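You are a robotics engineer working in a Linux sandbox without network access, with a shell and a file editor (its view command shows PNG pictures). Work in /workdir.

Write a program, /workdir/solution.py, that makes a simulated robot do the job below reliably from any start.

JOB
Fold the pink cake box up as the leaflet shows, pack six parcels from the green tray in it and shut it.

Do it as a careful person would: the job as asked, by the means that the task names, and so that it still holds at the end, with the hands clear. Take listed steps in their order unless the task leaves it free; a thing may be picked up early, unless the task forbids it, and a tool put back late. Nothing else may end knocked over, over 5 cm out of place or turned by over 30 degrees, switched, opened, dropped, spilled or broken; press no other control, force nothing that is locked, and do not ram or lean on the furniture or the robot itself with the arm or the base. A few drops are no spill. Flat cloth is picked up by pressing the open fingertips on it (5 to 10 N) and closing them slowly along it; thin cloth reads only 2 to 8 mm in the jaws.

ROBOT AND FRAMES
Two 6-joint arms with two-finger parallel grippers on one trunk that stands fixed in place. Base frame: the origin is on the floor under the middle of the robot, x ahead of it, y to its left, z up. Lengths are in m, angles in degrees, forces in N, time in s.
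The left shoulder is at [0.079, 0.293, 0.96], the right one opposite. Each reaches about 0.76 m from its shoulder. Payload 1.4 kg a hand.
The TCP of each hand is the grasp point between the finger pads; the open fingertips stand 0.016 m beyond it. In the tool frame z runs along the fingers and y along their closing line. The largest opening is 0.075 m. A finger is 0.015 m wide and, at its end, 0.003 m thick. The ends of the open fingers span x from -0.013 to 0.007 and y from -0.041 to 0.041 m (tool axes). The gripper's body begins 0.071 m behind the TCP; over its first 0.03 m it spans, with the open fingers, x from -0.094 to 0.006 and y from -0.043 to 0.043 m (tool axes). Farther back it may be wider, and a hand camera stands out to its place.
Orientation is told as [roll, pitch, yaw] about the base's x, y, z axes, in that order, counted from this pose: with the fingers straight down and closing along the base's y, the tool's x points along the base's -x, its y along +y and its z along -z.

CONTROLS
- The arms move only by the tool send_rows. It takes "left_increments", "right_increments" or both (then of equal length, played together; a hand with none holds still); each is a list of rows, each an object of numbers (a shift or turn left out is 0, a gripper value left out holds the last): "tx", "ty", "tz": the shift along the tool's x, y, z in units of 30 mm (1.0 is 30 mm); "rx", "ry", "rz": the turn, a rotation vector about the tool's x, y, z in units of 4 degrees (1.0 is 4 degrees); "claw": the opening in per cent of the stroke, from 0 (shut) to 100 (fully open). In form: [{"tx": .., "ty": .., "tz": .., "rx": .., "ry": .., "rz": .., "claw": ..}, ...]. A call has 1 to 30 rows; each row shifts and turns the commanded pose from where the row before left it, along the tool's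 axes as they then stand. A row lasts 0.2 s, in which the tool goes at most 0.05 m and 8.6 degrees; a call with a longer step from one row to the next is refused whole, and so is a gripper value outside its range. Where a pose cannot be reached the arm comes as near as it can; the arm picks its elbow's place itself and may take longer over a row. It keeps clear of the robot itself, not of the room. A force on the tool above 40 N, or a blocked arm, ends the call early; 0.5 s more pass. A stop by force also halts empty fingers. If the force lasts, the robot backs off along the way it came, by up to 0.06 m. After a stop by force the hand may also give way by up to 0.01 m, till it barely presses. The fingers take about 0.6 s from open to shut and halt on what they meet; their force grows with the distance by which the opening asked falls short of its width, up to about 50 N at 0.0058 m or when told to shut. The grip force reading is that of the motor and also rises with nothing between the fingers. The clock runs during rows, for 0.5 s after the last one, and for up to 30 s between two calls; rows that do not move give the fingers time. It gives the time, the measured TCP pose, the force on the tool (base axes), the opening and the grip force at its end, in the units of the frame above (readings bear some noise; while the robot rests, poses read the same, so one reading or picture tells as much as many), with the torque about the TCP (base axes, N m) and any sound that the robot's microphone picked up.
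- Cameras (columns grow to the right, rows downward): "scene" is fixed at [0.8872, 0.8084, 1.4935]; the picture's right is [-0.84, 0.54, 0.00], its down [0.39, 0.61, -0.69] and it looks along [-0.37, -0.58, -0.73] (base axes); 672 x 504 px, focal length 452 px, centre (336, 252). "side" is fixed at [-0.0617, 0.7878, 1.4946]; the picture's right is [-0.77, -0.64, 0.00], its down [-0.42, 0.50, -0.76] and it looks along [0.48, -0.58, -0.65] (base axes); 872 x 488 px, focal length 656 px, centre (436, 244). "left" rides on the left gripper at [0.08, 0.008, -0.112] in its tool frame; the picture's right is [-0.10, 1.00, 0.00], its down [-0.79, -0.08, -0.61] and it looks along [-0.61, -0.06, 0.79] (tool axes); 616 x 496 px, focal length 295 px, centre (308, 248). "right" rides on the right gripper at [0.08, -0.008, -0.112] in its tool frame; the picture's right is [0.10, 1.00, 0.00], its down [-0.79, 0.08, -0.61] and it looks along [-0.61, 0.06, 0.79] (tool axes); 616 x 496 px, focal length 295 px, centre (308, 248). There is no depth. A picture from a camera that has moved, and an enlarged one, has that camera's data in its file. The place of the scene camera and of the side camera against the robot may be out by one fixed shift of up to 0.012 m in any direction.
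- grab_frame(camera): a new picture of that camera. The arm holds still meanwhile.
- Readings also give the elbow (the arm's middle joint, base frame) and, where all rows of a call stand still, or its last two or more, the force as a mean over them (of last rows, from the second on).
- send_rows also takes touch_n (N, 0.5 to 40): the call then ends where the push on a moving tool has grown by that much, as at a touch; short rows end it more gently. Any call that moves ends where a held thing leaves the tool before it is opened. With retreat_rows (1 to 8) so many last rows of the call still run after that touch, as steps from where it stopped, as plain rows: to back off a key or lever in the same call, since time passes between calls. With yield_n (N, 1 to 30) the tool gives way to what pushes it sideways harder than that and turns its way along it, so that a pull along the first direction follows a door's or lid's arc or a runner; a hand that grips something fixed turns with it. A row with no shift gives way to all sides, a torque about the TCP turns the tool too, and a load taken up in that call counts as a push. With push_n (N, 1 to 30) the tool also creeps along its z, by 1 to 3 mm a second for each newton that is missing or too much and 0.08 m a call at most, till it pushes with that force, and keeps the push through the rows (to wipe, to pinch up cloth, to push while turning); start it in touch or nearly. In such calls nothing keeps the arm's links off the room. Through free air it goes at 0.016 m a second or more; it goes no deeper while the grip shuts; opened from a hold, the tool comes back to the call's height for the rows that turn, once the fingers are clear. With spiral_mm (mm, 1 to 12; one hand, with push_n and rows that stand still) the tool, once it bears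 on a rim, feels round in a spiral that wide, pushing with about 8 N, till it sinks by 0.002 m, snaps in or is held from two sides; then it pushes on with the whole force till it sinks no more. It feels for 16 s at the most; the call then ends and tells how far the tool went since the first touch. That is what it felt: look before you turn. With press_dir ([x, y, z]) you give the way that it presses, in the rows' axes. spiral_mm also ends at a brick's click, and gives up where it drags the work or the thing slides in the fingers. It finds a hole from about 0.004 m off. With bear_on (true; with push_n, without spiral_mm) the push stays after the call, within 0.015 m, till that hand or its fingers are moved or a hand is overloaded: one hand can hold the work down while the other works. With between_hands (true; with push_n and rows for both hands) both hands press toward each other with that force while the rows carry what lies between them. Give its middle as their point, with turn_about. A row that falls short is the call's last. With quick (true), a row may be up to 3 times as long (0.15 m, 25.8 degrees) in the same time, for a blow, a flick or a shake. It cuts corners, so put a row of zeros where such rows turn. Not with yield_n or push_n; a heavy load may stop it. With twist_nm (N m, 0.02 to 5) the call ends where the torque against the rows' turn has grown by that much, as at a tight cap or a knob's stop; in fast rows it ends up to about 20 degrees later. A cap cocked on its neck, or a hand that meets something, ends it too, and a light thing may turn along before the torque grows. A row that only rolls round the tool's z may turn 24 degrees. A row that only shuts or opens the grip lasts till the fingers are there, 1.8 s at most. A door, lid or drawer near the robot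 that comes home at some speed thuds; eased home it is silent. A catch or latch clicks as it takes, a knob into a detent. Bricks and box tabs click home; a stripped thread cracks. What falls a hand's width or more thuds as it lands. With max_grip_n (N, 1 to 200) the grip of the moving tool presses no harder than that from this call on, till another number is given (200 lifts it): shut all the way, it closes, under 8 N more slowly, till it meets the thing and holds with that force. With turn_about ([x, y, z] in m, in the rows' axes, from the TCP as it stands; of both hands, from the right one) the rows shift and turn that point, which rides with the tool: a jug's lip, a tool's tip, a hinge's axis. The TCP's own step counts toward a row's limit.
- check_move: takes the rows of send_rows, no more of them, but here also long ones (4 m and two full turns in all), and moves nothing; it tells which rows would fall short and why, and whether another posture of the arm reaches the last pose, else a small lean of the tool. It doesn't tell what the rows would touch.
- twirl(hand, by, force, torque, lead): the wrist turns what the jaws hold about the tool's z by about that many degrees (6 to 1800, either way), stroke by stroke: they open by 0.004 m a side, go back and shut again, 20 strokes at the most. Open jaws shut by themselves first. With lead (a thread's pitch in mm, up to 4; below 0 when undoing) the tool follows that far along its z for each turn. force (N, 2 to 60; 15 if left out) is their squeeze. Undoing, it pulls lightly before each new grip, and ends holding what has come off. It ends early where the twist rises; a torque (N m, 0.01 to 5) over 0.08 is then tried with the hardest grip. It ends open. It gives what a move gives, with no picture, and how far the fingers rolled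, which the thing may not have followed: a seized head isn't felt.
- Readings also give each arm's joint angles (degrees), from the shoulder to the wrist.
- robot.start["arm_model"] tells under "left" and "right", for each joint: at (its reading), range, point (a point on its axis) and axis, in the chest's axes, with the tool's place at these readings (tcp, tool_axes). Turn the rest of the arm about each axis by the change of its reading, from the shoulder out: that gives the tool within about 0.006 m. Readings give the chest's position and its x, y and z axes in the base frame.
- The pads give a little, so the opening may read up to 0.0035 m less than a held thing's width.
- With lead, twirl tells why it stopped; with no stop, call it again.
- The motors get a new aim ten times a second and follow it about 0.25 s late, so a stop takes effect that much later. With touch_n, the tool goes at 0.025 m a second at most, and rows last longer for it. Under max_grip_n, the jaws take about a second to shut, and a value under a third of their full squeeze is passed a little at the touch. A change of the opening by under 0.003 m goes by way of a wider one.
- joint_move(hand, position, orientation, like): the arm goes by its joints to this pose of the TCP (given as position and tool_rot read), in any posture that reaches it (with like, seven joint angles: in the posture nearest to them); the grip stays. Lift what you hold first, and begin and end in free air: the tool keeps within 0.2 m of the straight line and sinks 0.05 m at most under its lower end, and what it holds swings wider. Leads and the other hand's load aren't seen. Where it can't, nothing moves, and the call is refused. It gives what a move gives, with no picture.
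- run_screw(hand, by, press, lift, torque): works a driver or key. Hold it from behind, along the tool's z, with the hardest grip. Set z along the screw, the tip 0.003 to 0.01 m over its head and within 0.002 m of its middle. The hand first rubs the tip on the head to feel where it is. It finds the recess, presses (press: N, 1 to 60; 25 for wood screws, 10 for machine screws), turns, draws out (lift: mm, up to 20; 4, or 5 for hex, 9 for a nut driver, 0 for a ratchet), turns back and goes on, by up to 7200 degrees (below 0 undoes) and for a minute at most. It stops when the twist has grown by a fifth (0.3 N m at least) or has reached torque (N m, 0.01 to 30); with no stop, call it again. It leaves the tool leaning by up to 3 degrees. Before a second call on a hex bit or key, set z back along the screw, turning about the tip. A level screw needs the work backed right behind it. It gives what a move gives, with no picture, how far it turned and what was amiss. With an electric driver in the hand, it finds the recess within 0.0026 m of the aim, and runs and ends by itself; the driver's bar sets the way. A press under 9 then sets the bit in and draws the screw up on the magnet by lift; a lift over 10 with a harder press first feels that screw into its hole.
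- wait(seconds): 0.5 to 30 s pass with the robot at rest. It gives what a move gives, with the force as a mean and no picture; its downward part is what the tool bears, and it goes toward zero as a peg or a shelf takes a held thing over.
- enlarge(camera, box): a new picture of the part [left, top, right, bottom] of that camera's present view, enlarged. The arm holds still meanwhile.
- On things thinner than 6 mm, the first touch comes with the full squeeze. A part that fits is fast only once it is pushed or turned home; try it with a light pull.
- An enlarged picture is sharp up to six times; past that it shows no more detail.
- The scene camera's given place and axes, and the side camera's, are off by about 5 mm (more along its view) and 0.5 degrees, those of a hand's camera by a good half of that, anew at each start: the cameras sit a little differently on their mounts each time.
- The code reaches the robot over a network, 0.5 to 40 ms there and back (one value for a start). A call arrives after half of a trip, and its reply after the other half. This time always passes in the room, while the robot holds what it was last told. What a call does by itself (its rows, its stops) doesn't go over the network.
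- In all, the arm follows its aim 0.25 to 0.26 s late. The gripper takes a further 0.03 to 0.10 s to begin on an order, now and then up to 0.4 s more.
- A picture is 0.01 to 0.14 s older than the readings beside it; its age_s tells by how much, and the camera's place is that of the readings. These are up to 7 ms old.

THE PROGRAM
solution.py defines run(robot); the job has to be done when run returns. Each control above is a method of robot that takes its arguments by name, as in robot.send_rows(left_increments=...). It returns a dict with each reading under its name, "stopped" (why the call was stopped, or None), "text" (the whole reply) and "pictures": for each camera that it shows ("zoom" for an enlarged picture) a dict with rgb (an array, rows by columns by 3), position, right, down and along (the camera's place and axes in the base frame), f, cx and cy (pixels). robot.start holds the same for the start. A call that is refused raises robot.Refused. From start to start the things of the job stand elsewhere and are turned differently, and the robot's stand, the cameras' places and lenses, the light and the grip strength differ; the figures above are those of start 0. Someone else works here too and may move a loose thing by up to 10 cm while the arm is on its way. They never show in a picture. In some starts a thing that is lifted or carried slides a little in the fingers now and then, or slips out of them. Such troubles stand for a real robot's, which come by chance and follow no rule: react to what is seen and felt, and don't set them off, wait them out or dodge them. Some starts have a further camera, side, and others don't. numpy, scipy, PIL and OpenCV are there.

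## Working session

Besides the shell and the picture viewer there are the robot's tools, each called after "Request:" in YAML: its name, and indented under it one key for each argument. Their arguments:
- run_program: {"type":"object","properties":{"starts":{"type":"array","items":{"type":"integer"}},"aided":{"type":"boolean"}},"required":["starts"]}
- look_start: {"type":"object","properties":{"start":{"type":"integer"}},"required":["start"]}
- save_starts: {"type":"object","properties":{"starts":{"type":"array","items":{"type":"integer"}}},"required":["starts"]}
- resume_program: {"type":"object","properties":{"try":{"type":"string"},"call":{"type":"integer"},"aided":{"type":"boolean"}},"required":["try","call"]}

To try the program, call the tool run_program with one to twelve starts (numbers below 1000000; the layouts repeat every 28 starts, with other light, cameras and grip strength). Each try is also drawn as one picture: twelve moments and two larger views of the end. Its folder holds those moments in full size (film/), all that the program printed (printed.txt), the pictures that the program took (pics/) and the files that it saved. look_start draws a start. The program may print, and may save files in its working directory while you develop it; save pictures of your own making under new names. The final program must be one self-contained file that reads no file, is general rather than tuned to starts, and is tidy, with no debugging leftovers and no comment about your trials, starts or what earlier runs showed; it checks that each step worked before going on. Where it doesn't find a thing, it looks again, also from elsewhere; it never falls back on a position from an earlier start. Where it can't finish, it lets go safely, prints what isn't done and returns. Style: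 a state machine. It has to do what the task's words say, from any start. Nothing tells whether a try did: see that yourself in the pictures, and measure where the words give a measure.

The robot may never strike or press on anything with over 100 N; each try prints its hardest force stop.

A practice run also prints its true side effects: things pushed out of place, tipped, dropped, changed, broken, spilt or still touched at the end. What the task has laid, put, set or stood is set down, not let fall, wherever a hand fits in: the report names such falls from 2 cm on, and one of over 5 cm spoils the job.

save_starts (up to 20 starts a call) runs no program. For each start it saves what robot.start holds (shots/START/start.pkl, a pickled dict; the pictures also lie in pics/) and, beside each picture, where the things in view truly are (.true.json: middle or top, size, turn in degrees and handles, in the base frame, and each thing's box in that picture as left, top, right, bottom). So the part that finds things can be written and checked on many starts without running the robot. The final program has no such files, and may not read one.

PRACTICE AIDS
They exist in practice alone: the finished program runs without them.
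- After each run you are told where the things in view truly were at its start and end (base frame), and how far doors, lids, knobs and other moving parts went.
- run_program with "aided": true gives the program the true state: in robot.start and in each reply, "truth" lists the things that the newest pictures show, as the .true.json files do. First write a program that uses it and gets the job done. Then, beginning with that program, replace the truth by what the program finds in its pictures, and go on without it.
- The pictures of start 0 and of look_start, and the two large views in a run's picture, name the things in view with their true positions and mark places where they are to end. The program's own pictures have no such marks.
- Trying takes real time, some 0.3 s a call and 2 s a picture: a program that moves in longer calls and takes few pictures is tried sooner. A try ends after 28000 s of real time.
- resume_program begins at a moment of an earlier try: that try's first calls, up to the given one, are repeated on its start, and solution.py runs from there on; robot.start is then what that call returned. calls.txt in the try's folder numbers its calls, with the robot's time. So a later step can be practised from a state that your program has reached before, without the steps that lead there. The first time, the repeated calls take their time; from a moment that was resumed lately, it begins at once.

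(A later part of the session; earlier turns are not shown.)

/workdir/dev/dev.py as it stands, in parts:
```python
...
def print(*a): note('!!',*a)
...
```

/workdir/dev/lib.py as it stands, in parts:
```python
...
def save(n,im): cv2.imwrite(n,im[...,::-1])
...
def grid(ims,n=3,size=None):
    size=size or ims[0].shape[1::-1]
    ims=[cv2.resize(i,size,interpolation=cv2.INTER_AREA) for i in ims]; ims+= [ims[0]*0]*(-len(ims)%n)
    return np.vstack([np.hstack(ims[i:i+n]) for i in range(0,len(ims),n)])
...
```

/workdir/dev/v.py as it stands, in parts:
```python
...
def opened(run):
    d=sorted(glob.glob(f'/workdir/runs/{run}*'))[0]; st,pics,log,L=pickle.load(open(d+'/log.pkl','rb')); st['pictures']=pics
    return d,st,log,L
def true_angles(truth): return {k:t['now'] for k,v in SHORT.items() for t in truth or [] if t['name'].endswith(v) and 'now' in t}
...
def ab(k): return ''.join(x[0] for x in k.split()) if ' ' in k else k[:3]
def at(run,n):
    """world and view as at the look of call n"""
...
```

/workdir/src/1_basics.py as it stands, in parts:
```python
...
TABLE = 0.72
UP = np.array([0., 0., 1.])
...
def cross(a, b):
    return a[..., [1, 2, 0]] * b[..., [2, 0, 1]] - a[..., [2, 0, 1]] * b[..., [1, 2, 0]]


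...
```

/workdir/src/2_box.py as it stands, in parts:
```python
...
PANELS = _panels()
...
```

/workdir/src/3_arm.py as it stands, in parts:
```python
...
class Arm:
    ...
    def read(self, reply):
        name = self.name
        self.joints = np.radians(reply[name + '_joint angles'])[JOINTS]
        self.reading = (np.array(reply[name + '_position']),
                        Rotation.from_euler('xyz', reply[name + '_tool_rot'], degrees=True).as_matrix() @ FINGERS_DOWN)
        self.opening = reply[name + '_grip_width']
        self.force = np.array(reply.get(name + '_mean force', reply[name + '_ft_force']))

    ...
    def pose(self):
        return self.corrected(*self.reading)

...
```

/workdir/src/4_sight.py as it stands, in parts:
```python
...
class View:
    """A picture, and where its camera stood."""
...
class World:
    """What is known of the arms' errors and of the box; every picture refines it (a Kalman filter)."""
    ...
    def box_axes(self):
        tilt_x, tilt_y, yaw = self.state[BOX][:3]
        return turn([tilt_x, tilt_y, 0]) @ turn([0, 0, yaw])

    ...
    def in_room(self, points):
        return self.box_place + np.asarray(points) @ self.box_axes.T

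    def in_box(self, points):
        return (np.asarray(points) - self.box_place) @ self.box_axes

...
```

```bash
cd /workdir; cat > dev/flat.py <<'E'
__name__='x'
exec(open('/workdir/dev/v.py').read())
for run in sys.argv[1:]:
  for dd in sorted(glob.glob(f'/workdir/runs/{run}*')):
    d,st,log,L=opened(dd.split('/')[-1]); w=World(st); cnt=Counter()
    rows=[e for e in log if e['call']=='send_rows']
    for i,e in enumerate(rows):
        if e['args'].get('max_grip_n')==9:
            w.state[:]=e['state']; a=w.arms['left']; a.read(e['reply']); p,R=a.pose; b=w.in_box(p)
            h='tuck' if b[1]>.29 else ('near' if b[0]<0 else 'far')+(' wing' if b[1]>.15 else '')
            T=true_angles(e['reply'].get('truth'))
            if T.get(h,0)>7 and rows[i+1]['args']['left_increments']<99 and rows[i+1]['args'].get('max_grip_n')!=13: continue
            if rows[i+1]['args'].get('max_grip_n')!=13: continue
            cnt[h]+=1
            if cnt[h]>2: continue
            out=w.box_axes@PANELS[h][2]; al=np.cross(out,UP); s=''
            for x in rows[i-1:i+2]:
                a.read(x['reply']); p,R=a.pose; flip=np.sign(R[:,1]@out)
                o,n=[p+R@[0,k*flip*a.opening/2,.016] for k in(1,-1)]
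                hp=w.in_room(PANELS[h][1]) 
                s+=' | o %5.1f %4.1f i %5.1f %4.1f t%5.1f w%.1f/%2.0f Fz%2.0f'%((o-hp)@out*1e3,(o[2]-TABLE)*1e3,(n-hp)@out*1e3,(n[2]-TABLE)*1e3,np.degrees(np.arcsin(R[:,2]@out)),a.opening*1e3,x['reply']['left_finger_force'],a.force[2])
                if x is e: ox=o[0]; pit=np.degrees(np.arcsin(R[:,2]@al)); corner=R[2,0]
            after=[true_angles(x['reply'].get('truth')).get(h) for x in rows[i+1:i+4]]
            print(d[14:17],d.split('start')[1].rjust(2),ab(h).ljust(3),e['n'],'f%+d p%3.0f xz%5.2f ox%.3f'%(flip,pit,corner,ox),s,'->',[round(v) for v in after if v is not None][-1:])
E
timeout 550 python3 dev/flat.py 071 073 | sort -k3,3 -s | grep -v " nea \| far " | cut -c1-210
```

```text
071 12 fw  515 f-1 p  2 xz 0.03 ox0.563  | o  41.7 -1.9 i -31.5  1.7 t -2.8 w73.3/ 0 Fz15 | o  37.8 -4.5 i -32.1 -1.9 t -2.1 w70.0/10 Fz22 | o   6.6 26.1 i -37.3 -4.0 t 34.5 w53.2/ 0 Fz26 -> [9]
071 13 fw  392 f-1 p  0 xz 0.00 ox0.569  | o  45.4 -1.8 i -27.7  1.9 t -2.8 w73.2/ 0 Fz14 | o  40.1 -4.1 i -24.9 -0.9 t -2.7 w65.0/12 Fz22 | o  13.3 26.1 i -26.9 -2.5 t 35.5 w49.4/ 6 Fz20 -> [28]
071  2 fw  549 f-1 p -0 xz-0.00 ox0.567  | o  46.4 -1.4 i -26.9  2.5 t -3.0 w73.4/ 0 Fz10 | o  41.3 -3.2 i -22.2 -0.5 t -2.4 w63.6/ 8 Fz20 | o  11.2 25.2 i -29.7 -2.9 t 34.5 w49.6/ 0 Fz19 -> [13]
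071 24 fw  401 f-1 p -0 xz-0.00 ox0.568  | o  46.5 -0.6 i -26.9  3.1 t -2.8 w73.5/ 0 Fz18 | o  39.3 -3.4 i -23.7 -0.1 t -2.9 w63.1/11 Fz25 | o   8.6 23.2 i -32.2 -4.1 t 33.8 w49.0/ 0 Fz28 -> [23]
071 26 fw  467 f-1 p  0 xz 0.00 ox0.556  | o  43.0 -2.3 i -30.6  2.5 t -3.7 w73.7/ 0 Fz11 | o  39.9 -4.4 i -24.6 -1.3 t -2.7 w64.6/ 6 Fz20 | o   7.4 24.0 i -34.3 -3.6 t 33.6 w50.0/ 0 Fz19 -> [13]
071  3 fw  520 f-1 p -0 xz-0.01 ox0.565  | o  44.9 -1.1 i -28.9  2.1 t -2.5 w73.9/ 0 Fz10 | o  37.4 -2.7 i -23.1 -0.3 t -2.2 w60.5/16 Fz17 | o  10.7 27.1 i -31.9 -2.4 t 34.6 w51.8/ 5 Fz13 -> [26]
071  6 fw  460 f-1 p -0 xz-0.00 ox0.535  | o  45.1 -0.8 i -28.9  3.1 t -3.0 w74.1/ 0 Fz14 | o  39.3 -2.6 i -23.7  0.2 t -2.5 w63.1/11 Fz22 | o  13.0 29.0 i -29.7 -1.3 t 35.3 w52.4/ 6 Fz20 -> [27]
071  8 fw  490 f+1 p-12 xz 0.21 ox0.619  | o  42.9 -1.5 i -30.2  2.8 t -3.3 w73.2/ 0 Fz17 | o  35.3 -5.5 i -24.1 -2.2 t -3.2 w59.5/ 7 Fz23 | o   7.5 20.5 i -28.1 -4.1 t 34.1 w43.3/ 0 Fz17 -> [10]
071  9 fw  419 f-1 p -1 xz-0.01 ox0.566  | o  50.8 -0.8 i -23.0  2.1 t -2.2 w73.8/ 0 Fz14 | o  40.8 -2.9 i -21.5  0.2 t -2.9 w62.4/ 9 Fz20 | o   7.7 23.0 i -30.7 -2.6 t 33.7 w46.2/ 0 Fz26 -> [7]
071  9 fw  432 f-1 p -1 xz-0.01 ox0.565  | o  47.9 -0.3 i -25.8  2.8 t -2.4 w73.8/ 0 Fz 8 | o  39.6 -1.7 i -24.5  0.9 t -2.3 w64.2/ 8 Fz19 | o  10.4 27.0 i -29.9 -1.3 t 35.1 w49.2/ 5 Fz16 -> [31]
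073 31 fw  356 f-1 p -0 xz-0.00 ox0.544  | o  44.4 -1.8 i -29.6  2.0 t -3.0 w74.1/ 0 Fz15 | o  39.2 -3.9 i -26.7 -0.7 t -2.8 w66.0/10 Fz23 | o   7.6 24.9 i -32.8 -2.6 t 34.2 w48.9/ 0 Fz25 -> [26]
073 32 fw  405 f-1 p -1 xz-0.01 ox0.567  | o  45.4 -0.9 i -28.4  1.6 t -1.9 w73.8/ 0 Fz14 | o  37.7 -3.7 i -30.8 -0.8 t -2.4 w68.6/ 8 Fz25 | o   5.5 23.0 i -37.4 -6.0 t 34.0 w51.8/ 0 Fz29 -> [4]
073 32 fw  418 f-1 p-12 xz-0.20 ox0.578  | o  45.7  0.1 i -28.3  2.2 t -1.7 w74.0/ 0 Fz15 | o  37.4 -2.5 i -29.9 -0.2 t -1.9 w67.4/11 Fz25 | o   3.9 21.6 i -37.8 -7.3 t 33.9 w50.8/ 0 Fz28 -> [4]
073 33 fw  422 f-1 p  1 xz 0.01 ox0.564  | o  43.8 -0.2 i -30.2  3.9 t -3.1 w74.1/ 0 Fz14 | o  39.0 -2.8 i -28.3  0.1 t -2.5 w67.3/11 Fz23 | o   8.1 27.0 i -34.0 -1.8 t 34.4 w51.0/ 0 Fz25 -> [2]
073 33 fw  434 f-1 p  1 xz 0.01 ox0.567  | o  44.1 -0.5 i -29.9  3.0 t -2.7 w74.1/ 0 Fz15 | o  40.3 -2.5 i -26.2  0.1 t -2.3 w66.5/12 Fz24 | o  13.3 28.4 i -28.9 -1.8 t 35.7 w51.9/ 5 Fz21 -> [30]
073 35 fw  428 f-1 p  0 xz 0.00 ox0.561  | o  46.1 -1.2 i -28.0  2.6 t -2.9 w74.2/ 0 Fz13 | o  39.8 -3.5 i -26.2 -0.3 t -2.7 w66.1/10 Fz24 | o  13.3 27.5 i -28.4 -1.9 t 35.2 w51.0/ 6 Fz23 -> [27]
073 38 fw  399 f-1 p  1 xz 0.02 ox0.561  | o  45.5 -1.5 i -27.6  2.0 t -2.7 w73.2/ 0 Fz16 | o  39.5 -3.7 i -26.8 -0.6 t -2.6 w66.4/10 Fz23 | o  10.2 25.8 i -31.2 -2.2 t 34.0 w50.0/ 0 Fz28 -> [21]
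073 43 fw  427 f-1 p  0 xz 0.00 ox0.564  | o  45.1  0.9 i -28.6  1.4 t -0.3 w73.7/ 0 Fz15 | o  39.6 -1.5 i -28.7 -0.6 t -0.7 w68.4/10 Fz25 | o   5.1 23.3 i -36.5 -6.6 t 35.8 w51.3/ 0 Fz29 -> [0]
073 43 fw  440 f-1 p  0 xz 0.00 ox0.568  | o  46.6  0.7 i -27.1  1.3 t -0.4 w73.7/ 0 Fz16 | o  38.6 -2.0 i -29.0 -0.9 t -0.9 w67.6/10 Fz26 | o   5.0 22.7 i -35.9 -6.8 t 35.8 w50.5/ 0 Fz30 -> [0]
073 46 fw  610 f-1 p -0 xz-0.00 ox0.561  | o  43.8 -2.2 i -29.7  1.5 t -2.9 w73.6/ 0 Fz14 | o  38.6 -4.5 i -27.5 -1.7 t -2.5 w66.2/ 9 Fz20 | o  11.7 27.1 i -30.7 -2.6 t 35.1 w51.8/ 6 Fz18 -> [28]
073 49 fw  935 f-1 p-12 xz-0.21 ox0.588  | o  44.9 -1.2 i -28.1  5.3 t -4.8 w73.3/ 0 Fz16 | o  39.2 -4.1 i -16.9 -0.8 t -3.3 w56.2/11 Fz21 | o   2.4 19.2 i -30.5 -2.1 t 32.0 w39.2/ 0 Fz14 -> [19]
073 51 fw  442 f-1 p-24 xz-0.41 ox0.605  | o  45.9  1.7 i -27.3  5.8 t -3.0 w73.4/ 0 Fz 8 | o  38.2 -0.7 i -22.7  2.2 t -2.6 w61.0/ 8 Fz18 | o   1.2 23.5 i -35.3 -0.9 t 30.2 w43.9/ 0 Fz15 -> [0]
073 51 fw  455 f-1 p-23 xz-0.40 ox0.602  | o  47.9  0.8 i -26.1  4.5 t -2.6 w74.0/ 0 Fz14 | o  39.4 -2.2 i -23.7  0.7 t -2.4 w63.2/ 9 Fz22 | o   6.5 25.3 i -31.6 -1.2 t 31.5 w46.4/ 0 Fz16 -> [12]
073 53 fw  500 f-1 p -0 xz-0.01 ox0.564  | o  44.6 -1.3 i -28.7  3.0 t -3.4 w73.4/ 0 Fz16 | o  39.8 -3.1 i -24.8 -0.2 t -2.6 w64.7/11 Fz23 | o   7.6 24.1 i -32.3 -2.8 t 34.1 w48.1/ 0 Fz25 -> [17]
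071 12 nw  407 f+1 p 11 xz-0.20 ox0.314  | o  47.8  0.4 i -26.1  3.0 t -2.1 w73.9/ 0 Fz16 | o  43.1 -0.2 i -22.4  1.7 t -1.8 w65.6/ 9 Fz24 | o  14.3 31.3 i -27.8  1.2 t 34.5 w51.7/ 0 Fz20 -> [16]
071 13 nw  318 f+1 p -0 xz 0.01 ox0.315  | o  47.3  0.1 i -26.5  2.7 t -2.1 w73.9/ 0 Fz19 | o  43.5 -0.3 i -25.1  2.0 t -2.0 w68.6/10 Fz25 | o  12.7 31.7 i -29.5  2.0 t 35.2 w51.6/ 0 Fz22 -> [12]
071  2 nw  478 f+1 p 11 xz-0.19 ox0.318  | o  47.0  0.7 i -26.3  3.8 t -2.3 w73.4/ 0 Fz18 | o  42.9  0.0 i -23.5  2.1 t -1.8 w66.5/ 6 Fz26 | o  12.6 31.1 i -28.4  2.1 t 34.4 w50.2/ 0 Fz21 -> [6]
071  2 nw  491 f+1 p 11 xz-0.20 ox0.313  | o  47.8  0.5 i -25.5  2.9 t -1.8 w73.4/ 0 Fz18 | o  41.8  0.0 i -23.8  1.9 t -1.6 w65.6/13 Fz26 | o  14.3 31.9 i -25.5  2.4 t 35.6 w49.6/ 4 Fz16 -> [31]
071 24 nw  345 f+1 p 11 xz-0.19 ox0.323  | o  47.6  1.3 i -26.5  4.0 t -2.2 w74.2/ 0 Fz21 | o  44.8 -0.3 i -23.4  1.7 t -1.7 w68.3/ 6 Fz30 | o  12.2 32.7 i -30.3  2.9 t 33.9 w51.9/ 0 Fz23 -> [7]
071 24 nw  357 f+1 p 12 xz-0.21 ox0.320  | o  47.2  1.9 i -26.5  4.3 t -1.8 w73.8/ 0 Fz11 | o  42.0  0.9 i -25.3  2.8 t -1.6 w67.3/ 6 Fz23 | o  13.3 34.0 i -29.5  3.3 t 34.7 w52.6/ 5 Fz19 -> [34]
071 26 nw  380 f+1 p -0 xz 0.00 ox0.307  | o  47.3 -0.2 i -26.1  1.8 t -1.6 w73.5/ 0 Fz10 | o  40.7 -1.0 i -25.3  0.9 t -1.7 w66.1/ 8 Fz19 | o  10.7 29.6 i -30.3  0.8 t 35.1 w50.0/ 0 Fz19 -> [8]
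071  3 nw  475 f+1 p -0 xz-0.00 ox0.305  | o  47.0 -0.3 i -27.1  2.4 t -2.1 w74.2/ 0 Fz 9 | o  41.6 -1.2 i -25.2  1.2 t -2.1 w66.9/ 7 Fz17 | o  13.0 31.1 i -28.8  1.5 t 35.4 w51.2/ 0 Fz17 -> [15]
071  6 nw  363 f+1 p 11 xz-0.19 ox0.315  | o  47.5  1.2 i -26.2  3.8 t -2.1 w73.7/ 0 Fz18 | o  44.5 -0.0 i -22.7  2.0 t -1.8 w67.3/ 6 Fz27 | o  12.4 31.2 i -29.3  2.0 t 34.0 w50.9/ 0 Fz21 -> [16]
071  8 nw  381 f+1 p 23 xz-0.39 ox0.373  | o  46.8  1.5 i -26.7  4.3 t -2.1 w73.6/ 0 Fz20 | o  44.5 -0.2 i -23.0  1.6 t -1.5 w67.5/10 Fz28 | o  12.6 32.2 i -28.8  2.6 t 31.7 w50.9/ 0 Fz22 -> [0]
071  8 nw  394 f+1 p 24 xz-0.40 ox0.369  | o  47.9  1.8 i -25.5  4.0 t -1.6 w73.5/ 0 Fz12 | o  42.2  0.7 i -22.6  2.5 t -1.5 w64.9/ 9 Fz22 | o  11.1 31.7 i -28.1  3.1 t 32.4 w48.6/ 0 Fz19 -> [0]
071  9 nw  325 f+1 p -0 xz 0.01 ox0.299  | o  48.5  0.7 i -25.2  3.1 t -1.9 w73.8/ 0 Fz19 | o  43.3  0.3 i -23.5  2.4 t -1.9 w66.9/10 Fz26 | o  12.2 31.2 i -28.7  2.3 t 35.2 w50.1/ 0 Fz22 -> [13]
073 28 nw  367 f+1 p -0 xz 0.01 ox0.306  | o  47.8  0.9 i -26.3  0.8 t -0.0 w74.1/ 0 Fz16 | o  41.1  0.4 i -25.6  0.6 t -0.2 w66.7/11 Fz20 | o   9.1 29.1 i -30.5 -0.4 t 36.6 w49.3/ 0 Fz17 -> [0]
073 28 nw  380 f+1 p -1 xz 0.01 ox0.301  | o  48.4  1.0 i -25.1  1.1 t -0.1 w73.5/ 0 Fz10 | o  41.7 -0.4 i -25.0  0.2 t -0.6 w66.7/11 Fz20 | o  10.7 28.5 i -28.9 -0.9 t 36.6 w49.3/ 0 Fz19 -> [0]
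073 31 nw  314 f+1 p -0 xz 0.00 ox0.288  | o  47.9 -0.1 i -25.9  2.5 t -2.1 w73.8/ 0 Fz17 | o  43.0 -0.6 i -24.2  1.6 t -1.9 w67.3/ 7 Fz25 | o  17.2 32.4 i -25.6  1.5 t 35.8 w52.8/ 0 Fz18 -> [24]
073 32 nw  346 f+1 p 11 xz-0.20 ox0.305  | o  48.9  0.5 i -24.9  3.5 t -2.4 w73.8/ 0 Fz19 | o  44.1 -0.5 i -20.8  1.3 t -1.7 w65.0/ 7 Fz30 | o  12.6 29.8 i -26.5  2.0 t 34.4 w48.0/ 0 Fz18 -> [9]
073 33 nw  353 f+1 p 11 xz-0.19 ox0.305  | o  49.2  1.2 i -24.8  3.8 t -1.9 w74.0/ 0 Fz23 | o  46.9 -0.5 i -18.7  1.1 t -1.4 w65.7/ 8 Fz28 | o  13.6 31.4 i -26.2  3.0 t 34.4 w48.9/ 0 Fz25 -> [10]
073 35 nw  380 f+1 p 11 xz-0.19 ox0.303  | o  47.8  1.1 i -26.0  3.8 t -2.1 w73.9/ 0 Fz18 | o  44.0  0.3 i -23.5  2.2 t -1.7 w67.6/ 5 Fz27 | o  13.1 31.5 i -28.1  2.4 t 34.1 w50.5/ 0 Fz20 -> [15]
073 36 nw  347 f+1 p 23 xz-0.39 ox0.338  | o  48.3  4.8 i -25.1  3.9 t  0.5 w73.4/ 0 Fz18 | o  41.8  3.5 i -24.8  2.9 t  0.3 w66.6/12 Fz26 | o   9.3 33.2 i -29.8  3.0 t 33.6 w49.4/ 0 Fz24 -> [0]
073 36 nw  360 f+1 p 24 xz-0.40 ox0.336  | o  49.0  5.6 i -24.8  4.1 t  1.0 w73.8/ 0 Fz14 | o  35.2  3.8 i -20.5  3.3 t  0.4 w55.7/ 5 Fz17 | o   3.3 27.3 i -26.3  3.2 t 34.7 w38.2/ 0 Fz19 -> [0]
073 38 nw  339 f+1 p 11 xz-0.19 ox0.301  | o  50.4  0.8 i -24.0  3.7 t -2.2 w74.4/ 0 Fz15 | o  43.2  0.1 i -19.1  2.2 t -1.9 w62.4/ 8 Fz25 | o  13.9 28.9 i -24.1  2.1 t 34.2 w46.4/ 0 Fz17 -> [16]
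073 43 nw  343 f+1 p 12 xz-0.20 ox0.303  | o  48.8  1.0 i -24.8  3.9 t -2.3 w73.7/ 0 Fz16 | o  42.4  0.2 i -21.0  2.2 t -1.9 w63.5/ 9 Fz25 | o  12.3 29.8 i -26.0  2.4 t 34.5 w47.1/ 0 Fz20 -> [6]
073 43 nw  356 f+1 p 12 xz-0.20 ox0.300  | o  47.8  0.9 i -26.3  3.4 t -1.9 w74.1/ 0 Fz16 | o  43.2  0.3 i -22.9  2.0 t -1.5 w66.1/ 6 Fz26 | o  18.0 32.5 i -22.2  2.5 t 35.7 w50.2/ 3 Fz17 -> [31]
073 46 nw  344 f+1 p -1 xz 0.02 ox0.292  | o  46.8  0.9 i -27.4  2.2 t -1.1 w74.2/ 0 Fz16 | o  41.3  0.3 i -25.6  1.5 t -1.0 w66.9/11 Fz23 | o  12.8 31.4 i -28.0  0.9 t 36.9 w50.9/ 0 Fz19 -> [1]
073 46 nw  357 f+1 p -0 xz 0.00 ox0.287  | o  47.1  1.7 i -27.1  2.1 t -0.3 w74.2/ 0 Fz16 | o  41.6  1.3 i -25.6  1.5 t -0.2 w67.2/11 Fz20 | o  11.3 31.2 i -29.2  0.8 t 36.9 w50.6/ 0 Fz18 -> [0]
073 49 nw  361 f+1 p -1 xz 0.01 ox0.296  | o  49.1  0.5 i -25.3  1.4 t -0.7 w74.4/ 0 Fz20 | o  41.8 -0.1 i -25.2  0.7 t -0.8 w67.0/10 Fz26 | o  11.4 30.2 i -28.8 -0.1 t 36.9 w50.3/ 0 Fz24 -> [0]
073 49 nw  374 f+1 p  0 xz-0.00 ox0.290  | o  48.1  2.7 i -26.3  2.7 t -0.0 w74.4/ 0 Fz 6 | o  42.1  2.2 i -24.5  2.0 t  0.2 w66.6/ 7 Fz15 | o  11.4 31.4 i -28.7  1.0 t 37.1 w50.3/ 0 Fz15 -> [0]
073 51 nw  357 f+1 p 24 xz-0.40 ox0.355  | o  44.4  3.7 i -24.4  5.8 t -1.7 w68.9/ 0 Fz 9 | o  45.4 -0.1 i -22.3  1.6 t -1.5 w67.7/ 7 Fz28 | o  12.8 31.7 i -28.5  2.4 t 31.5 w50.6/ 0 Fz25 -> [0]
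073 51 nw  384 f+1 p 23 xz-0.39 ox0.344  | o  48.4  2.7 i -25.7  5.1 t -1.7 w74.2/ 0 Fz10 | o  44.0  1.9 i -25.1  4.0 t -1.6 w69.1/ 6 Fz18 | o  17.1 34.8 i -25.1  3.7 t 32.8 w52.4/ 0 Fz14 -> [27]
073 53 nw  429 f+1 p 12 xz-0.20 ox0.304  | o  47.5  1.3 i -25.9  3.9 t -2.1 w73.4/ 0 Fz15 | o  43.0  0.5 i -22.5  2.3 t -1.6 w65.5/10 Fz25 | o  10.9 30.9 i -29.2  2.2 t 34.4 w49.3/ 0 Fz19 -> [8]
073 53 nw  441 f+1 p 11 xz-0.20 ox0.301  | o  49.1  1.3 i -24.2  3.5 t -1.6 w73.4/ 0 Fz10 | o  42.3  0.9 i -20.3  2.7 t -1.7 w62.6/12 Fz20 | o  14.0 30.9 i -23.3  3.3 t 35.6 w46.4/ 2 Fz14 -> [32]
071 12 tuc 656 f+1 p  0 xz-0.00 ox0.420  | o  43.2 -1.7 i -30.6  3.1 t -3.7 w73.9/ 0 Fz12 | o  39.3 -3.1 i -24.0 -0.1 t -2.7 w63.4/13 Fz22 | o  16.4 30.8 i -26.1  0.5 t 35.5 w52.1/ 6 Fz14 -> [27]
071 13 tuc 437 f+1 p -2 xz 0.04 ox0.423  | o  43.8 -1.6 i -29.3  2.4 t -3.1 w73.2/ 0 Fz14 | o  38.3 -3.3 i -25.7 -0.2 t -2.8 w64.1/11 Fz22 | o  13.7 30.6 i -29.7 -0.7 t 35.8 w53.5/ 6 Fz19 -> [28]
071  2 tuc 607 f+1 p  0 xz-0.00 ox0.415  | o  44.3 -1.6 i -28.8  2.9 t -3.5 w73.3/ 0 Fz13 | o  39.0 -3.1 i -24.0 -0.1 t -2.7 w63.1/ 9 Fz20 | o  15.4 28.2 i -24.6 -0.3 t 35.4 w49.1/ 3 Fz15 -> [26]
071 24 tuc 445 f+1 p -0 xz 0.01 ox0.442  | o  43.3 -0.8 i -30.2  2.8 t -2.8 w73.6/ 0 Fz16 | o  39.1 -2.4 i -27.9  0.7 t -2.6 w67.1/ 8 Fz25 | o  12.3 28.7 i -30.1 -0.9 t 34.8 w51.7/ 0 Fz24 -> [24]
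071 26 tuc 510 f+1 p -1 xz 0.01 ox0.404  | o  43.2 -1.9 i -30.3  2.5 t -3.3 w73.7/ 0 Fz12 | o  38.7 -3.3 i -25.6 -0.3 t -2.6 w64.4/10 Fz19 | o  14.9 29.3 i -26.1 -0.2 t 35.7 w50.5/ 3 Fz15 -> [26]
071  3 tuc 564 f+1 p  0 xz-0.00 ox0.409  | o  43.2 -1.9 i -30.5  2.6 t -3.5 w73.9/ 0 Fz15 | o  38.9 -3.8 i -26.0 -0.9 t -2.6 w65.0/ 8 Fz22 | o  15.4 30.1 i -27.1 -0.1 t 35.4 w52.2/ 5 Fz16 -> [26]
071  6 tuc 504 f+1 p -0 xz 0.01 ox0.383  | o  44.1 -1.5 i -29.4  2.5 t -3.1 w73.7/ 0 Fz13 | o  38.4 -3.4 i -27.6 -0.2 t -2.8 w66.1/ 6 Fz23 | o  15.1 31.1 i -28.9 -0.2 t 35.4 w54.0/ 6 Fz22 -> [28]
071  8 tuc 547 f+1 p 11 xz-0.20 ox0.525  | o  44.8 -0.8 i -28.7  2.3 t -2.4 w73.5/ 0 Fz13 | o  38.4 -3.3 i -28.9 -0.3 t -2.5 w67.4/ 8 Fz23 | o   8.9 25.7 i -33.4 -3.2 t 33.5 w51.2/ 0 Fz23 -> [15]
071  9 tuc 476 f+1 p  1 xz-0.01 ox0.424  | o  44.2 -0.3 i -29.2  2.9 t -2.5 w73.5/ 0 Fz13 | o  38.6 -1.8 i -27.9  0.9 t -2.3 w66.6/ 8 Fz24 | o  15.5 32.2 i -27.3  1.3 t 35.8 w52.8/ 5 Fz18 -> [28]
073 31 tuc 398 f+1 p  0 xz-0.00 ox0.409  | o  44.2 -1.3 i -29.8  2.1 t -2.6 w74.1/ 0 Fz11 | o  39.5 -2.7 i -27.8  0.3 t -2.6 w67.3/ 8 Fz20 | o  15.1 30.2 i -28.3 -0.7 t 35.4 w53.3/ 6 Fz19 -> [28]
073 32 tuc 485 f+1 p  1 xz-0.02 ox0.423  | o  44.3 -0.7 i -29.3  2.3 t -2.4 w73.7/ 0 Fz16 | o  39.4 -2.5 i -27.3  0.2 t -2.4 w66.8/10 Fz24 | o  17.1 31.3 i -23.9  0.9 t 36.5 w51.0/ 6 Fz16 -> [27]
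073 33 tuc 477 f+1 p -0 xz 0.00 ox0.434  | o  44.9  0.1 i -29.1  3.9 t -3.0 w74.1/ 0 Fz13 | o  39.2 -1.4 i -25.0  1.5 t -2.6 w64.2/ 6 Fz22 | o  16.7 30.7 i -23.3  1.3 t 36.4 w49.6/ 5 Fz18 -> [24]
073 35 tuc 471 f+1 p  0 xz-0.00 ox0.399  | o  44.3 -0.6 i -28.9  3.5 t -3.2 w73.4/ 0 Fz15 | o  39.1 -2.2 i -23.7  0.7 t -2.6 w62.9/12 Fz22 | o  15.7 29.3 i -23.3  1.0 t 35.9 w48.1/ 6 Fz17 -> [25]
073 38 tuc 442 f+1 p -1 xz 0.02 ox0.426  | o  43.8 -0.8 i -29.7  3.3 t -3.2 w73.6/ 0 Fz16 | o  40.2 -2.4 i -25.8  0.3 t -2.3 w66.0/ 6 Fz23 | o  15.7 31.4 i -24.6  1.3 t 36.7 w50.4/ 6 Fz18 -> [29]
073 43 tuc 742 f+1 p -4 xz 0.07 ox0.371  | o  45.4 -0.0 i -28.5  4.0 t -3.2 w74.1/ 0 Fz11 | o  40.3 -1.5 i -24.6  1.1 t -2.3 w65.0/ 7 Fz21 | o  13.5 30.5 i -27.1  1.8 t 35.4 w49.8/ 4 Fz16 -> [23]
073 46 tuc 636 f+1 p  0 xz-0.01 ox0.418  | o  43.9 -1.7 i -29.2  2.4 t -3.2 w73.3/ 0 Fz11 | o  38.9 -3.4 i -24.7 -0.4 t -2.7 w63.7/ 8 Fz21 | o  15.3 28.7 i -25.2  0.0 t 35.3 w49.6/ 6 Fz14 -> [25]
073 49 tuc 990 f+1 p -2 xz 0.03 ox0.453  | o  45.6 -2.5 i -28.3  1.0 t -2.7 w74.0/ 0 Fz13 | o  41.3 -3.9 i -26.8 -1.0 t -2.4 w68.1/ 8 Fz23 | o  16.2 29.8 i -27.8 -1.4 t 35.4 w54.0/ 6 Fz21 -> [28]
073 51 tuc 510 f+1 p -3 xz 0.06 ox0.476  | o  46.1 -0.6 i -27.4  2.6 t -2.5 w73.6/ 0 Fz14 | o  40.0 -2.3 i -28.0  0.7 t -2.5 w68.0/ 9 Fz21 | o  10.9 29.6 i -31.1  0.6 t 34.6 w51.1/ 0 Fz17 -> [7]
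073 51 tuc 523 f+1 p -4 xz 0.06 ox0.481  | o  45.5 -0.9 i -28.6  2.4 t -2.6 w74.2/ 0 Fz12 | o  40.1 -2.4 i -24.8  0.6 t -2.7 w65.0/11 Fz20 | o  13.3 28.7 i -26.2  0.8 t 35.3 w48.4/ 2 Fz15 -> [28]
073 53 tuc 545 f+1 p -3 xz 0.05 ox0.396  | o  45.9 -0.6 i -27.4  3.3 t -3.1 w73.4/ 0 Fz14 | o  40.2 -2.0 i -21.8  0.6 t -2.5 w62.1/10 Fz22 | o  14.3 28.9 i -22.1  2.2 t 36.3 w45.2/ 5 Fz13 -> [23]
```

```bash
cd /workdir; cat dev/pic.py; grep "^3[56][0-9]\|:3[67][0-9] " runs/073_start28/log.txt | head -20; python3 - <<'E'
__name__='x'
exec(open('/workdir/dev/v.py').read())
ims=[]
for run,n0 in (('073_start28',362),('073_start31',309),('073_start46',339),('073_start36',342)):
    d,st,log,L=opened(run)
    n=[e['n'] for e in log if e['call']=='grab_frame' and e['n']>=n0][0]
    w,v,e=at(run,n); l=[l for l in L if l['n']==n][0]
    nx=[x for x in log if x['n']>n][0]; w.state[:]=nx['state']; v=View(w,'left',{**v.__dict__.get('picture',{})}) if 0 else v
    ims.append(v.rgb); print(run,n)
save('/tmp/a.png',grid(ims,2))
E
```

```text
"""pic.py run:n ... -> /tmp/a.png with the model's edges before the fit"""
__name__='x'
exec(open('/workdir/dev/v.py').read())
ims=[]
for a in sys.argv[1:]:
    r,n=a.split(':'); w,v,e=at(r.replace('_','_start'),int(n)); im=overlay(w,v); cv2.putText(im,a,(5,25),0,.8,(255,255,0),2); ims.append(im)
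save('/tmp/a.png',grid(ims,3,(560,450)))
350   see s latch 0.98/250  d [ 0 -1  0] e [-9  0  1] fro=90(90) rim=84(80) inn=96(99)
350 STATE lid_flaps t=611 [396 264  -9] nea=89 far=89 rim=80 inn=99 fro=90 nfe=90 ffe=90 nbe=88
353   see l slide_box 0.73,0.73/110  d [-1  0  0] e [-10  -1   1]
361   see l slide_box 0.76,0.76/144  d [-4 -1 -1] e [-10  -1   1]
364   see l nip 0.98/86  d [3 1 0] e [-7 -1  1]
073_start28 364
073_start31 310
073_start46 340
073_start36 343
```

View /tmp/a.png

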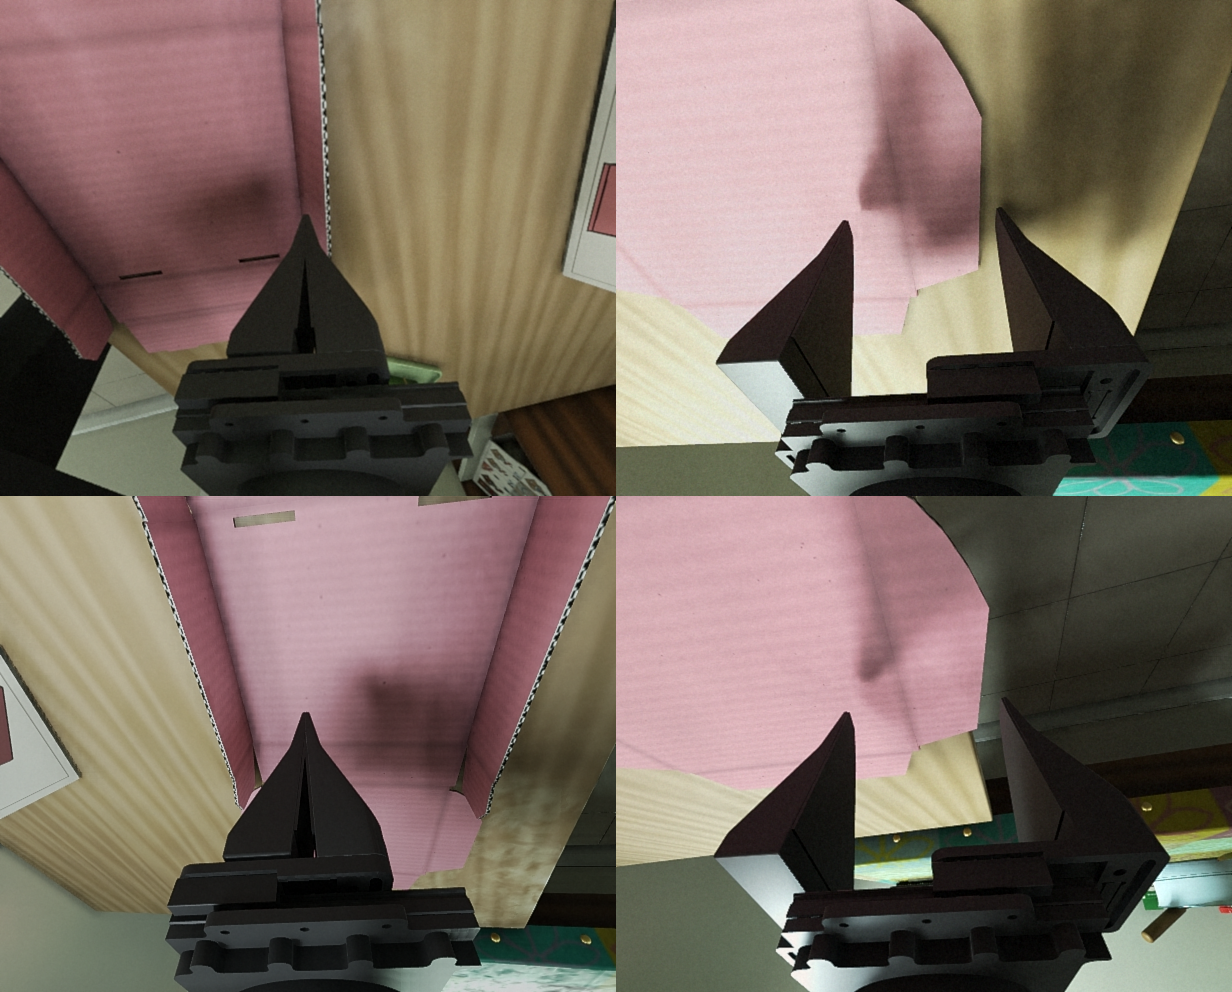

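```bash
cd /workdir; sed -n 1,80p dev/rig.py 2>/dev/null | head -90; cat build.py; ls dev | tr '\n' ' '
```

```text
#!/usr/bin/env python3
"""build.py            pure source
build.py dev [until=state] [most=n] [from=run:call] [extra=file]"""
import sys,glob,pickle,base64,zlib
s=''.join(open(f).read() for f in sorted(glob.glob('/workdir/src/*.py')))
if len(sys.argv)>1:
    o=dict(a.split('=') for a in sys.argv[2:]); res=''
    if 'from' in o:
        r,n=o['from'].split(':'); d=glob.glob(f'/workdir/runs/{r}*')[0]; print(d)
        res=base64.b64encode(zlib.compress(pickle.load(open(d+'/checks.pkl','rb'))[int(n)])).decode()
    s+=open('/workdir/dev/dev.py').read()+(open(o['extra']).read() if 'extra' in o else '')+f'\nRESUME="{res}"\nUNTIL={o.get("until")!r}\nMOST_SETBACKS={o.get("most",6)}\n'
compile(s,'s','exec'); open('/workdir/solution.py','w').write(s)
a1.py a2.py a3.py a4.py a5.py a6.py base.py common.py dev.py dev_old.py dry.py e1.py e10.py e11.py e12.py e13.py e14.py e15.py e16.py e17.py e18.py e19.py e2.py e20.py e21.py e22.py e23.py e3.py e4.py e5.py e6.py e7.py e8.py e9.py ed.py feas.py fit0.py flat.py lib.py maps.py model.py nips.py pic.py revision.py t1.py t2.py t3.py t4.py t5.py t6.py tr.py tr2.py v.py x.py 
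```

```bash
cd /workdir; cat dev/dev.py; python3 - <<'E'
__name__='x'
exec(open('/workdir/dev/v.py').read())
for run in ('073_start28','073_start31','073_start46','073_start36','073_start49','073_start43','073_start35','071_start13'):
    d,st,log,L=opened(run); w=World(st); rows=[e for e in log if e['call']=='send_rows']; c=0
    for i,e in enumerate(rows):
        if e['args'].get('max_grip_n')==9 and rows[i+1]['args'].get('max_grip_n')==13:
            w.state[:]=e['state']; a=w.arms['left']; a.read(e['reply']); b=w.in_box(a.pose[0])
            if b[1]<.15 or b[1]>.29: continue
            c+=1
            if c>2 and b[0]<0: continue
            if b[0]>0 and run!='073_start43' or c>5: continue
            x=rows[i-2]; a.read(x['reply']); out=w.box_axes@[np.sign(b[0]),0,0]
            print(run,x['n'],x['where'][-1][0] if 0 else '', 'hover tilt %.1f'%np.degrees(np.arcsin(a.pose[1][:,2]@out)),'joints',np.degrees(a.joints).round(1),'limits',np.degrees(a.limits[3]).round(0), 'aim' ,np.degrees(x.get('aims',{}).get('left',np.zeros(6))).round(1))
E
```

```text
# ======== dev only
import pickle, base64, zlib, sys, time, traceback
np.set_printoptions(suppress=True,linewidth=200,precision=2)
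LOG=[]; _print=print; SPY=[]
def note(*a): LOG.append('%d '%(SPY[0].n if SPY else 0)+' '.join(map(str,a)))
def print(*a): note('!!',*a)
SHORT={'near':'left side','far':'right side','near wing':'left lid wing','far wing':'right lid wing','rim':'wall top','inner':'inner wall','front':'front wall','back':'back wall','near front ear':'left front ear','far front ear':'right front ear','near back ear':'left back ear','far back ear':'right back ear','lid':'box lid','tuck':'lid flap'}
def true_angles(truth): return {k:t['now'] for k,v in SHORT.items() for t in truth or [] if t['name'].endswith(v) and 'now' in t}
def true_box(truth): return next(([*t['centre'][:2],t['yaw']] for t in truth or [] if t['name']=='pink cake box'),None)
def ab(k): return ''.join(x[0] for x in k.split()) if ' ' in k else k[:3]
class Spy:
    def __init__(s,robot,n=0): s._r=robot; s.n=n; s.start=robot.start; s.Refused=robot.Refused; s.log=[]; s.truth=None; s.world=None; s.time=0
    def __getattr__(s,k):
        f=getattr(s._r,k)
        def g(**a):
            where=[]; fr=sys._getframe(1)
            while fr:
                if fr.f_code.co_name=='step': break
                where.append((fr.f_code.co_name,fr.f_lineno)); fr=fr.f_back
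            try: r=f(**a)
            except s.Refused as e: note('REFUSED',k,str(e)[:150]); raise
            s.n+=1; s.time=r.get('time',s.time)
            s.log.append(dict(n=s.n,call=k,where=where,args={x:(len(y) if isinstance(y,list) and x.endswith('ments') else y) for x,y in a.items()},reply={x:y for x,y in r.items() if x not in('pictures','text')},state=s.world.state.copy(),aims={h:j.copy() for h,j in s.mover.aims.items()}))
            if r.get('truth'): s.truth=r['truth']
            tag='<'.join(x for x,_ in where if x not in('call','play','follow','run'))[:40]
            if r.get('stopped'): note('STOP',tag,r['stopped'][:70])
            if r.get('heard'): note('heard',r['heard'],tag)
            if 'out of reach' in r['text']: note('OUT OF REACH',tag)
            return r
        return g
LOOKS=[]; CHECKS={}
_study,_fit=World.study,World.fit_box
def fit(w,v,r): w.fits.append(_fit(w,v,r)); w.last=max(w.fits); return w.fits[-1]
def study(w,v,*a):
    spy=SPY[0]; lie=w.box_lie; w.fits=[]
    LOOKS.append(dict(n=spy.n,cam=v.arm.name if v.arm else 'scene',state=w.state.copy(),cover=w.cover.astype('f4'),loose=dict(w.loose),args=a))
    ok=_study(w,v,*a); T=true_angles(spy.truth); B=true_box(spy.truth); LOOKS[-1].update(ok=ok,fit=w.last)
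    fr=sys._getframe(1)
    while fr.f_code.co_name in('glance','look','confirm','begin'): fr=fr.f_back
    note('  see',LOOKS[-1]['cam'][0],fr.f_code.co_name,','.join('%.2f'%f[0] for f in w.fits)+'/%d'%w.last[1],'' if ok else 'BAD','d',((w.box_lie-lie)*[1e3,1e3,1]).round().astype(int),
         *(['e',((w.box_lie-B)*[1e3,1e3,1]).round().astype(int)] if B else []),
         *['%s=%.0f%s'%(ab(k),w.angles[k],'(%.0f)'%T[k] if k in T else '') for k in HINGES if k in sum(w.loose,()) or k in T and abs(T[k]-w.angles[k])>6])
    return ok
World.study,World.fit_box=study,fit
JOB=('state','interrupted','setbacks','working_x','tray','hold','rolled','waiting','packed')
def plain(r): return {k:v for k,v in r.items() if k not in('pictures','truth')}
def checkpoint(job):
    m,w=job.mover,job.world; st=plain(m.robot.start); st['pictures']={c:{k:(v if k!='rgb' else v.shape) for k,v in p.items()} for c,p in m.robot.start['pictures'].items()}
    j={k:v for k,v in vars(job).items() if k not in('world','mover')}; j['hold']=job.hold and tuple(job.hold); j['waiting']=[tuple(p) for p in job.waiting]
    CHECKS[m.robot.n]=pickle.dumps(dict(n=m.robot.n,start=st,state=w.state,cover=w.cover,blocks=w.blocks,loose=w.loose,aims=m.aims,trims=m.trims,pins=m.pins,clicks=m.clicks,cmd={h:a.command for h,a in w.arms.items()},reply=plain(m.reply),job=j))
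def restore(robot,d):
    spy=Spy(robot,d['n']); spy.start=d['start']
    for p in spy.start['pictures'].values(): p['rgb']=np.zeros(p['rgb'],'u1')
    job=Job(spy); w,m=job.world,job.mover; vars(job).update(d['job']); job.hold=job.hold and Hold(*job.hold); job.waiting=[Parcel(*p) for p in job.waiting]
    w.state[:]=d['state']; w.cover,w.blocks=d['cover'],d['blocks']; w.loose={h:b for h,b in d['loose'].items() if not isinstance(h,str)}; m.aims,m.trims,m.reply,m.pins=d['aims'],d['trims'],d['reply'],d['pins']; m.clicks=d.get('clicks',0)
    for h,a in w.arms.items(): a.read(d['reply']); a.command=d['cmd'][h]
    return job
def dump(spy):
    pickle.dump(CHECKS,open('checks.pkl','wb')); pickle.dump((plain(spy.start),{c:{k:v for k,v in p.items() if k!='rgb'} for c,p in spy.start['pictures'].items()},spy.log,LOOKS),open('log.pkl','wb'))
    open('log.txt','w').write('\n'.join(LOG)+'\n')
def run(robot):
    job=restore(robot,pickle.loads(zlib.decompress(base64.b64decode(RESUME)))) if RESUME else Job(Spy(robot))
    spy=job.mover.robot; SPY[:]=[spy]; spy.world,spy.mover=job.world,job.mover
    try:
        while job.state not in('done',UNTIL) and sum(job.setbacks.values())<MOST_SETBACKS:
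            checkpoint(job); note('STATE',job.state,'t=%.0f'%spy.time,(job.world.box_lie*[1e3,1e3,1]).round().astype(int),' '.join('%s=%.0f'%(ab(k),v) for k,v in true_angles(spy.truth).items() if abs(v)>2))
            job.step()
    except Exception: note('CRASH','\n'.join(l[:150] for l in traceback.format_exc().split('\n')[-9:] if '^^' not in l))
    finally: note('END',job.state,'t=%.0f'%spy.time); dump(spy); _print(LOG[-1][:100],dict(job.setbacks))
073_start28 365  hover tilt -0.6 joints [-36.5  36.5 114.1  26.   90.7  39.7] limits [-88.  88.] aim [-37.3  35.3 116.4  23.2  89.1  39.3]
073_start28 378  hover tilt -0.4 joints [-36.9  35.8 115.4  25.7  90.7  40.1] limits [-88.  88.] aim [-37.6  34.6 117.6  22.7  89.2  39.5]
073_start31 312  hover tilt -2.6 joints [-40.   35.2 117.6  22.3  90.9  43. ] limits [-88.  88.] aim [-40.3  35.2 117.4  22.4  90.5  43.1]
073_start46 342  hover tilt -1.3 joints [-40.1  36.8 114.4  26.8  88.1  40.1] limits [-88.  88.] aim [-40.7  35.7 116.5  24.6  87.2  40.5]
073_start46 355  hover tilt -0.5 joints [-40.5  35.4 115.4  27.8  88.8  41.3] limits [-88.  88.] aim [-41.1  34.3 117.8  24.6  87.3  40.9]
073_start36 345  hover tilt 0.5 joints [-27.3  34.  119.5  14.3 108.4  52.9] limits [-88.  88.] aim [-28.1  32.5 123.    9.1 106.7  52.9]
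073_start36 358  hover tilt 0.8 joints [-27.2  32.  121.2  14.8 109.3  54.2] limits [-88.  88.] aim [-28.3  30.5 124.9   9.4 107.1  53.9]
073_start49 359  hover tilt -0.8 joints [-37.5  36.7 114.9  28.7  91.   46.7] limits [-88.  88.] aim [-38.   35.7 116.7  26.2  89.7  46.8]
073_start49 372  hover tilt -0.7 joints [-37.4  35.6 116.4  28.   91.4  47.6] limits [-88.  88.] aim [-38.4  34.6 118.6  25.5  89.7  47.3]
073_start43 341  hover tilt -2.9 joints [-36.4  32.  122.   16.2  95.4  48.8] limits [-88.  88.] aim [-36.2  32.  122.   16.   95.7  49.6]
073_start43 354  hover tilt -2.5 joints [-36.3  31.  122.3  16.9  96.1  50. ] limits [-88.  88.] aim [-36.5  30.9 122.6  16.5  95.7  49.6]
073_start43 425  hover tilt -0.1 joints [-21.3  71.8  45.3  63.7  88.8  67.5] limits [-88.  88.] aim [-20.8  77.1  34.6  71.4  90.3  66.7]
073_start43 438  hover tilt 0.5 joints [-17.7  69.7  49.4  61.2  88.7  69.9] limits [-88.  88.] aim [-17.2  74.   40.7  68.5  90.1  69.6]
073_start43 451  hover tilt 0.4 joints [ -11.2   66.1   56.7   57.7   88.6 -103.5] limits [-88.  88.] aim [ -10.8   69.2   50.6   63.6   89.8 -104.6]
073_start35 378  hover tilt -3.1 joints [-33.7  31.3 123.6  17.1  97.3  52. ] limits [-88.  88.] aim [-33.5  31.2 123.8  17.   97.8  52.5]
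071_start13 316  hover tilt -2.7 joints [-36.4  37.9 112.5  26.8  88.2  46.2] limits [-88.  88.] aim [-36.6  37.9 112.5  26.7  88.1  45.8]
```

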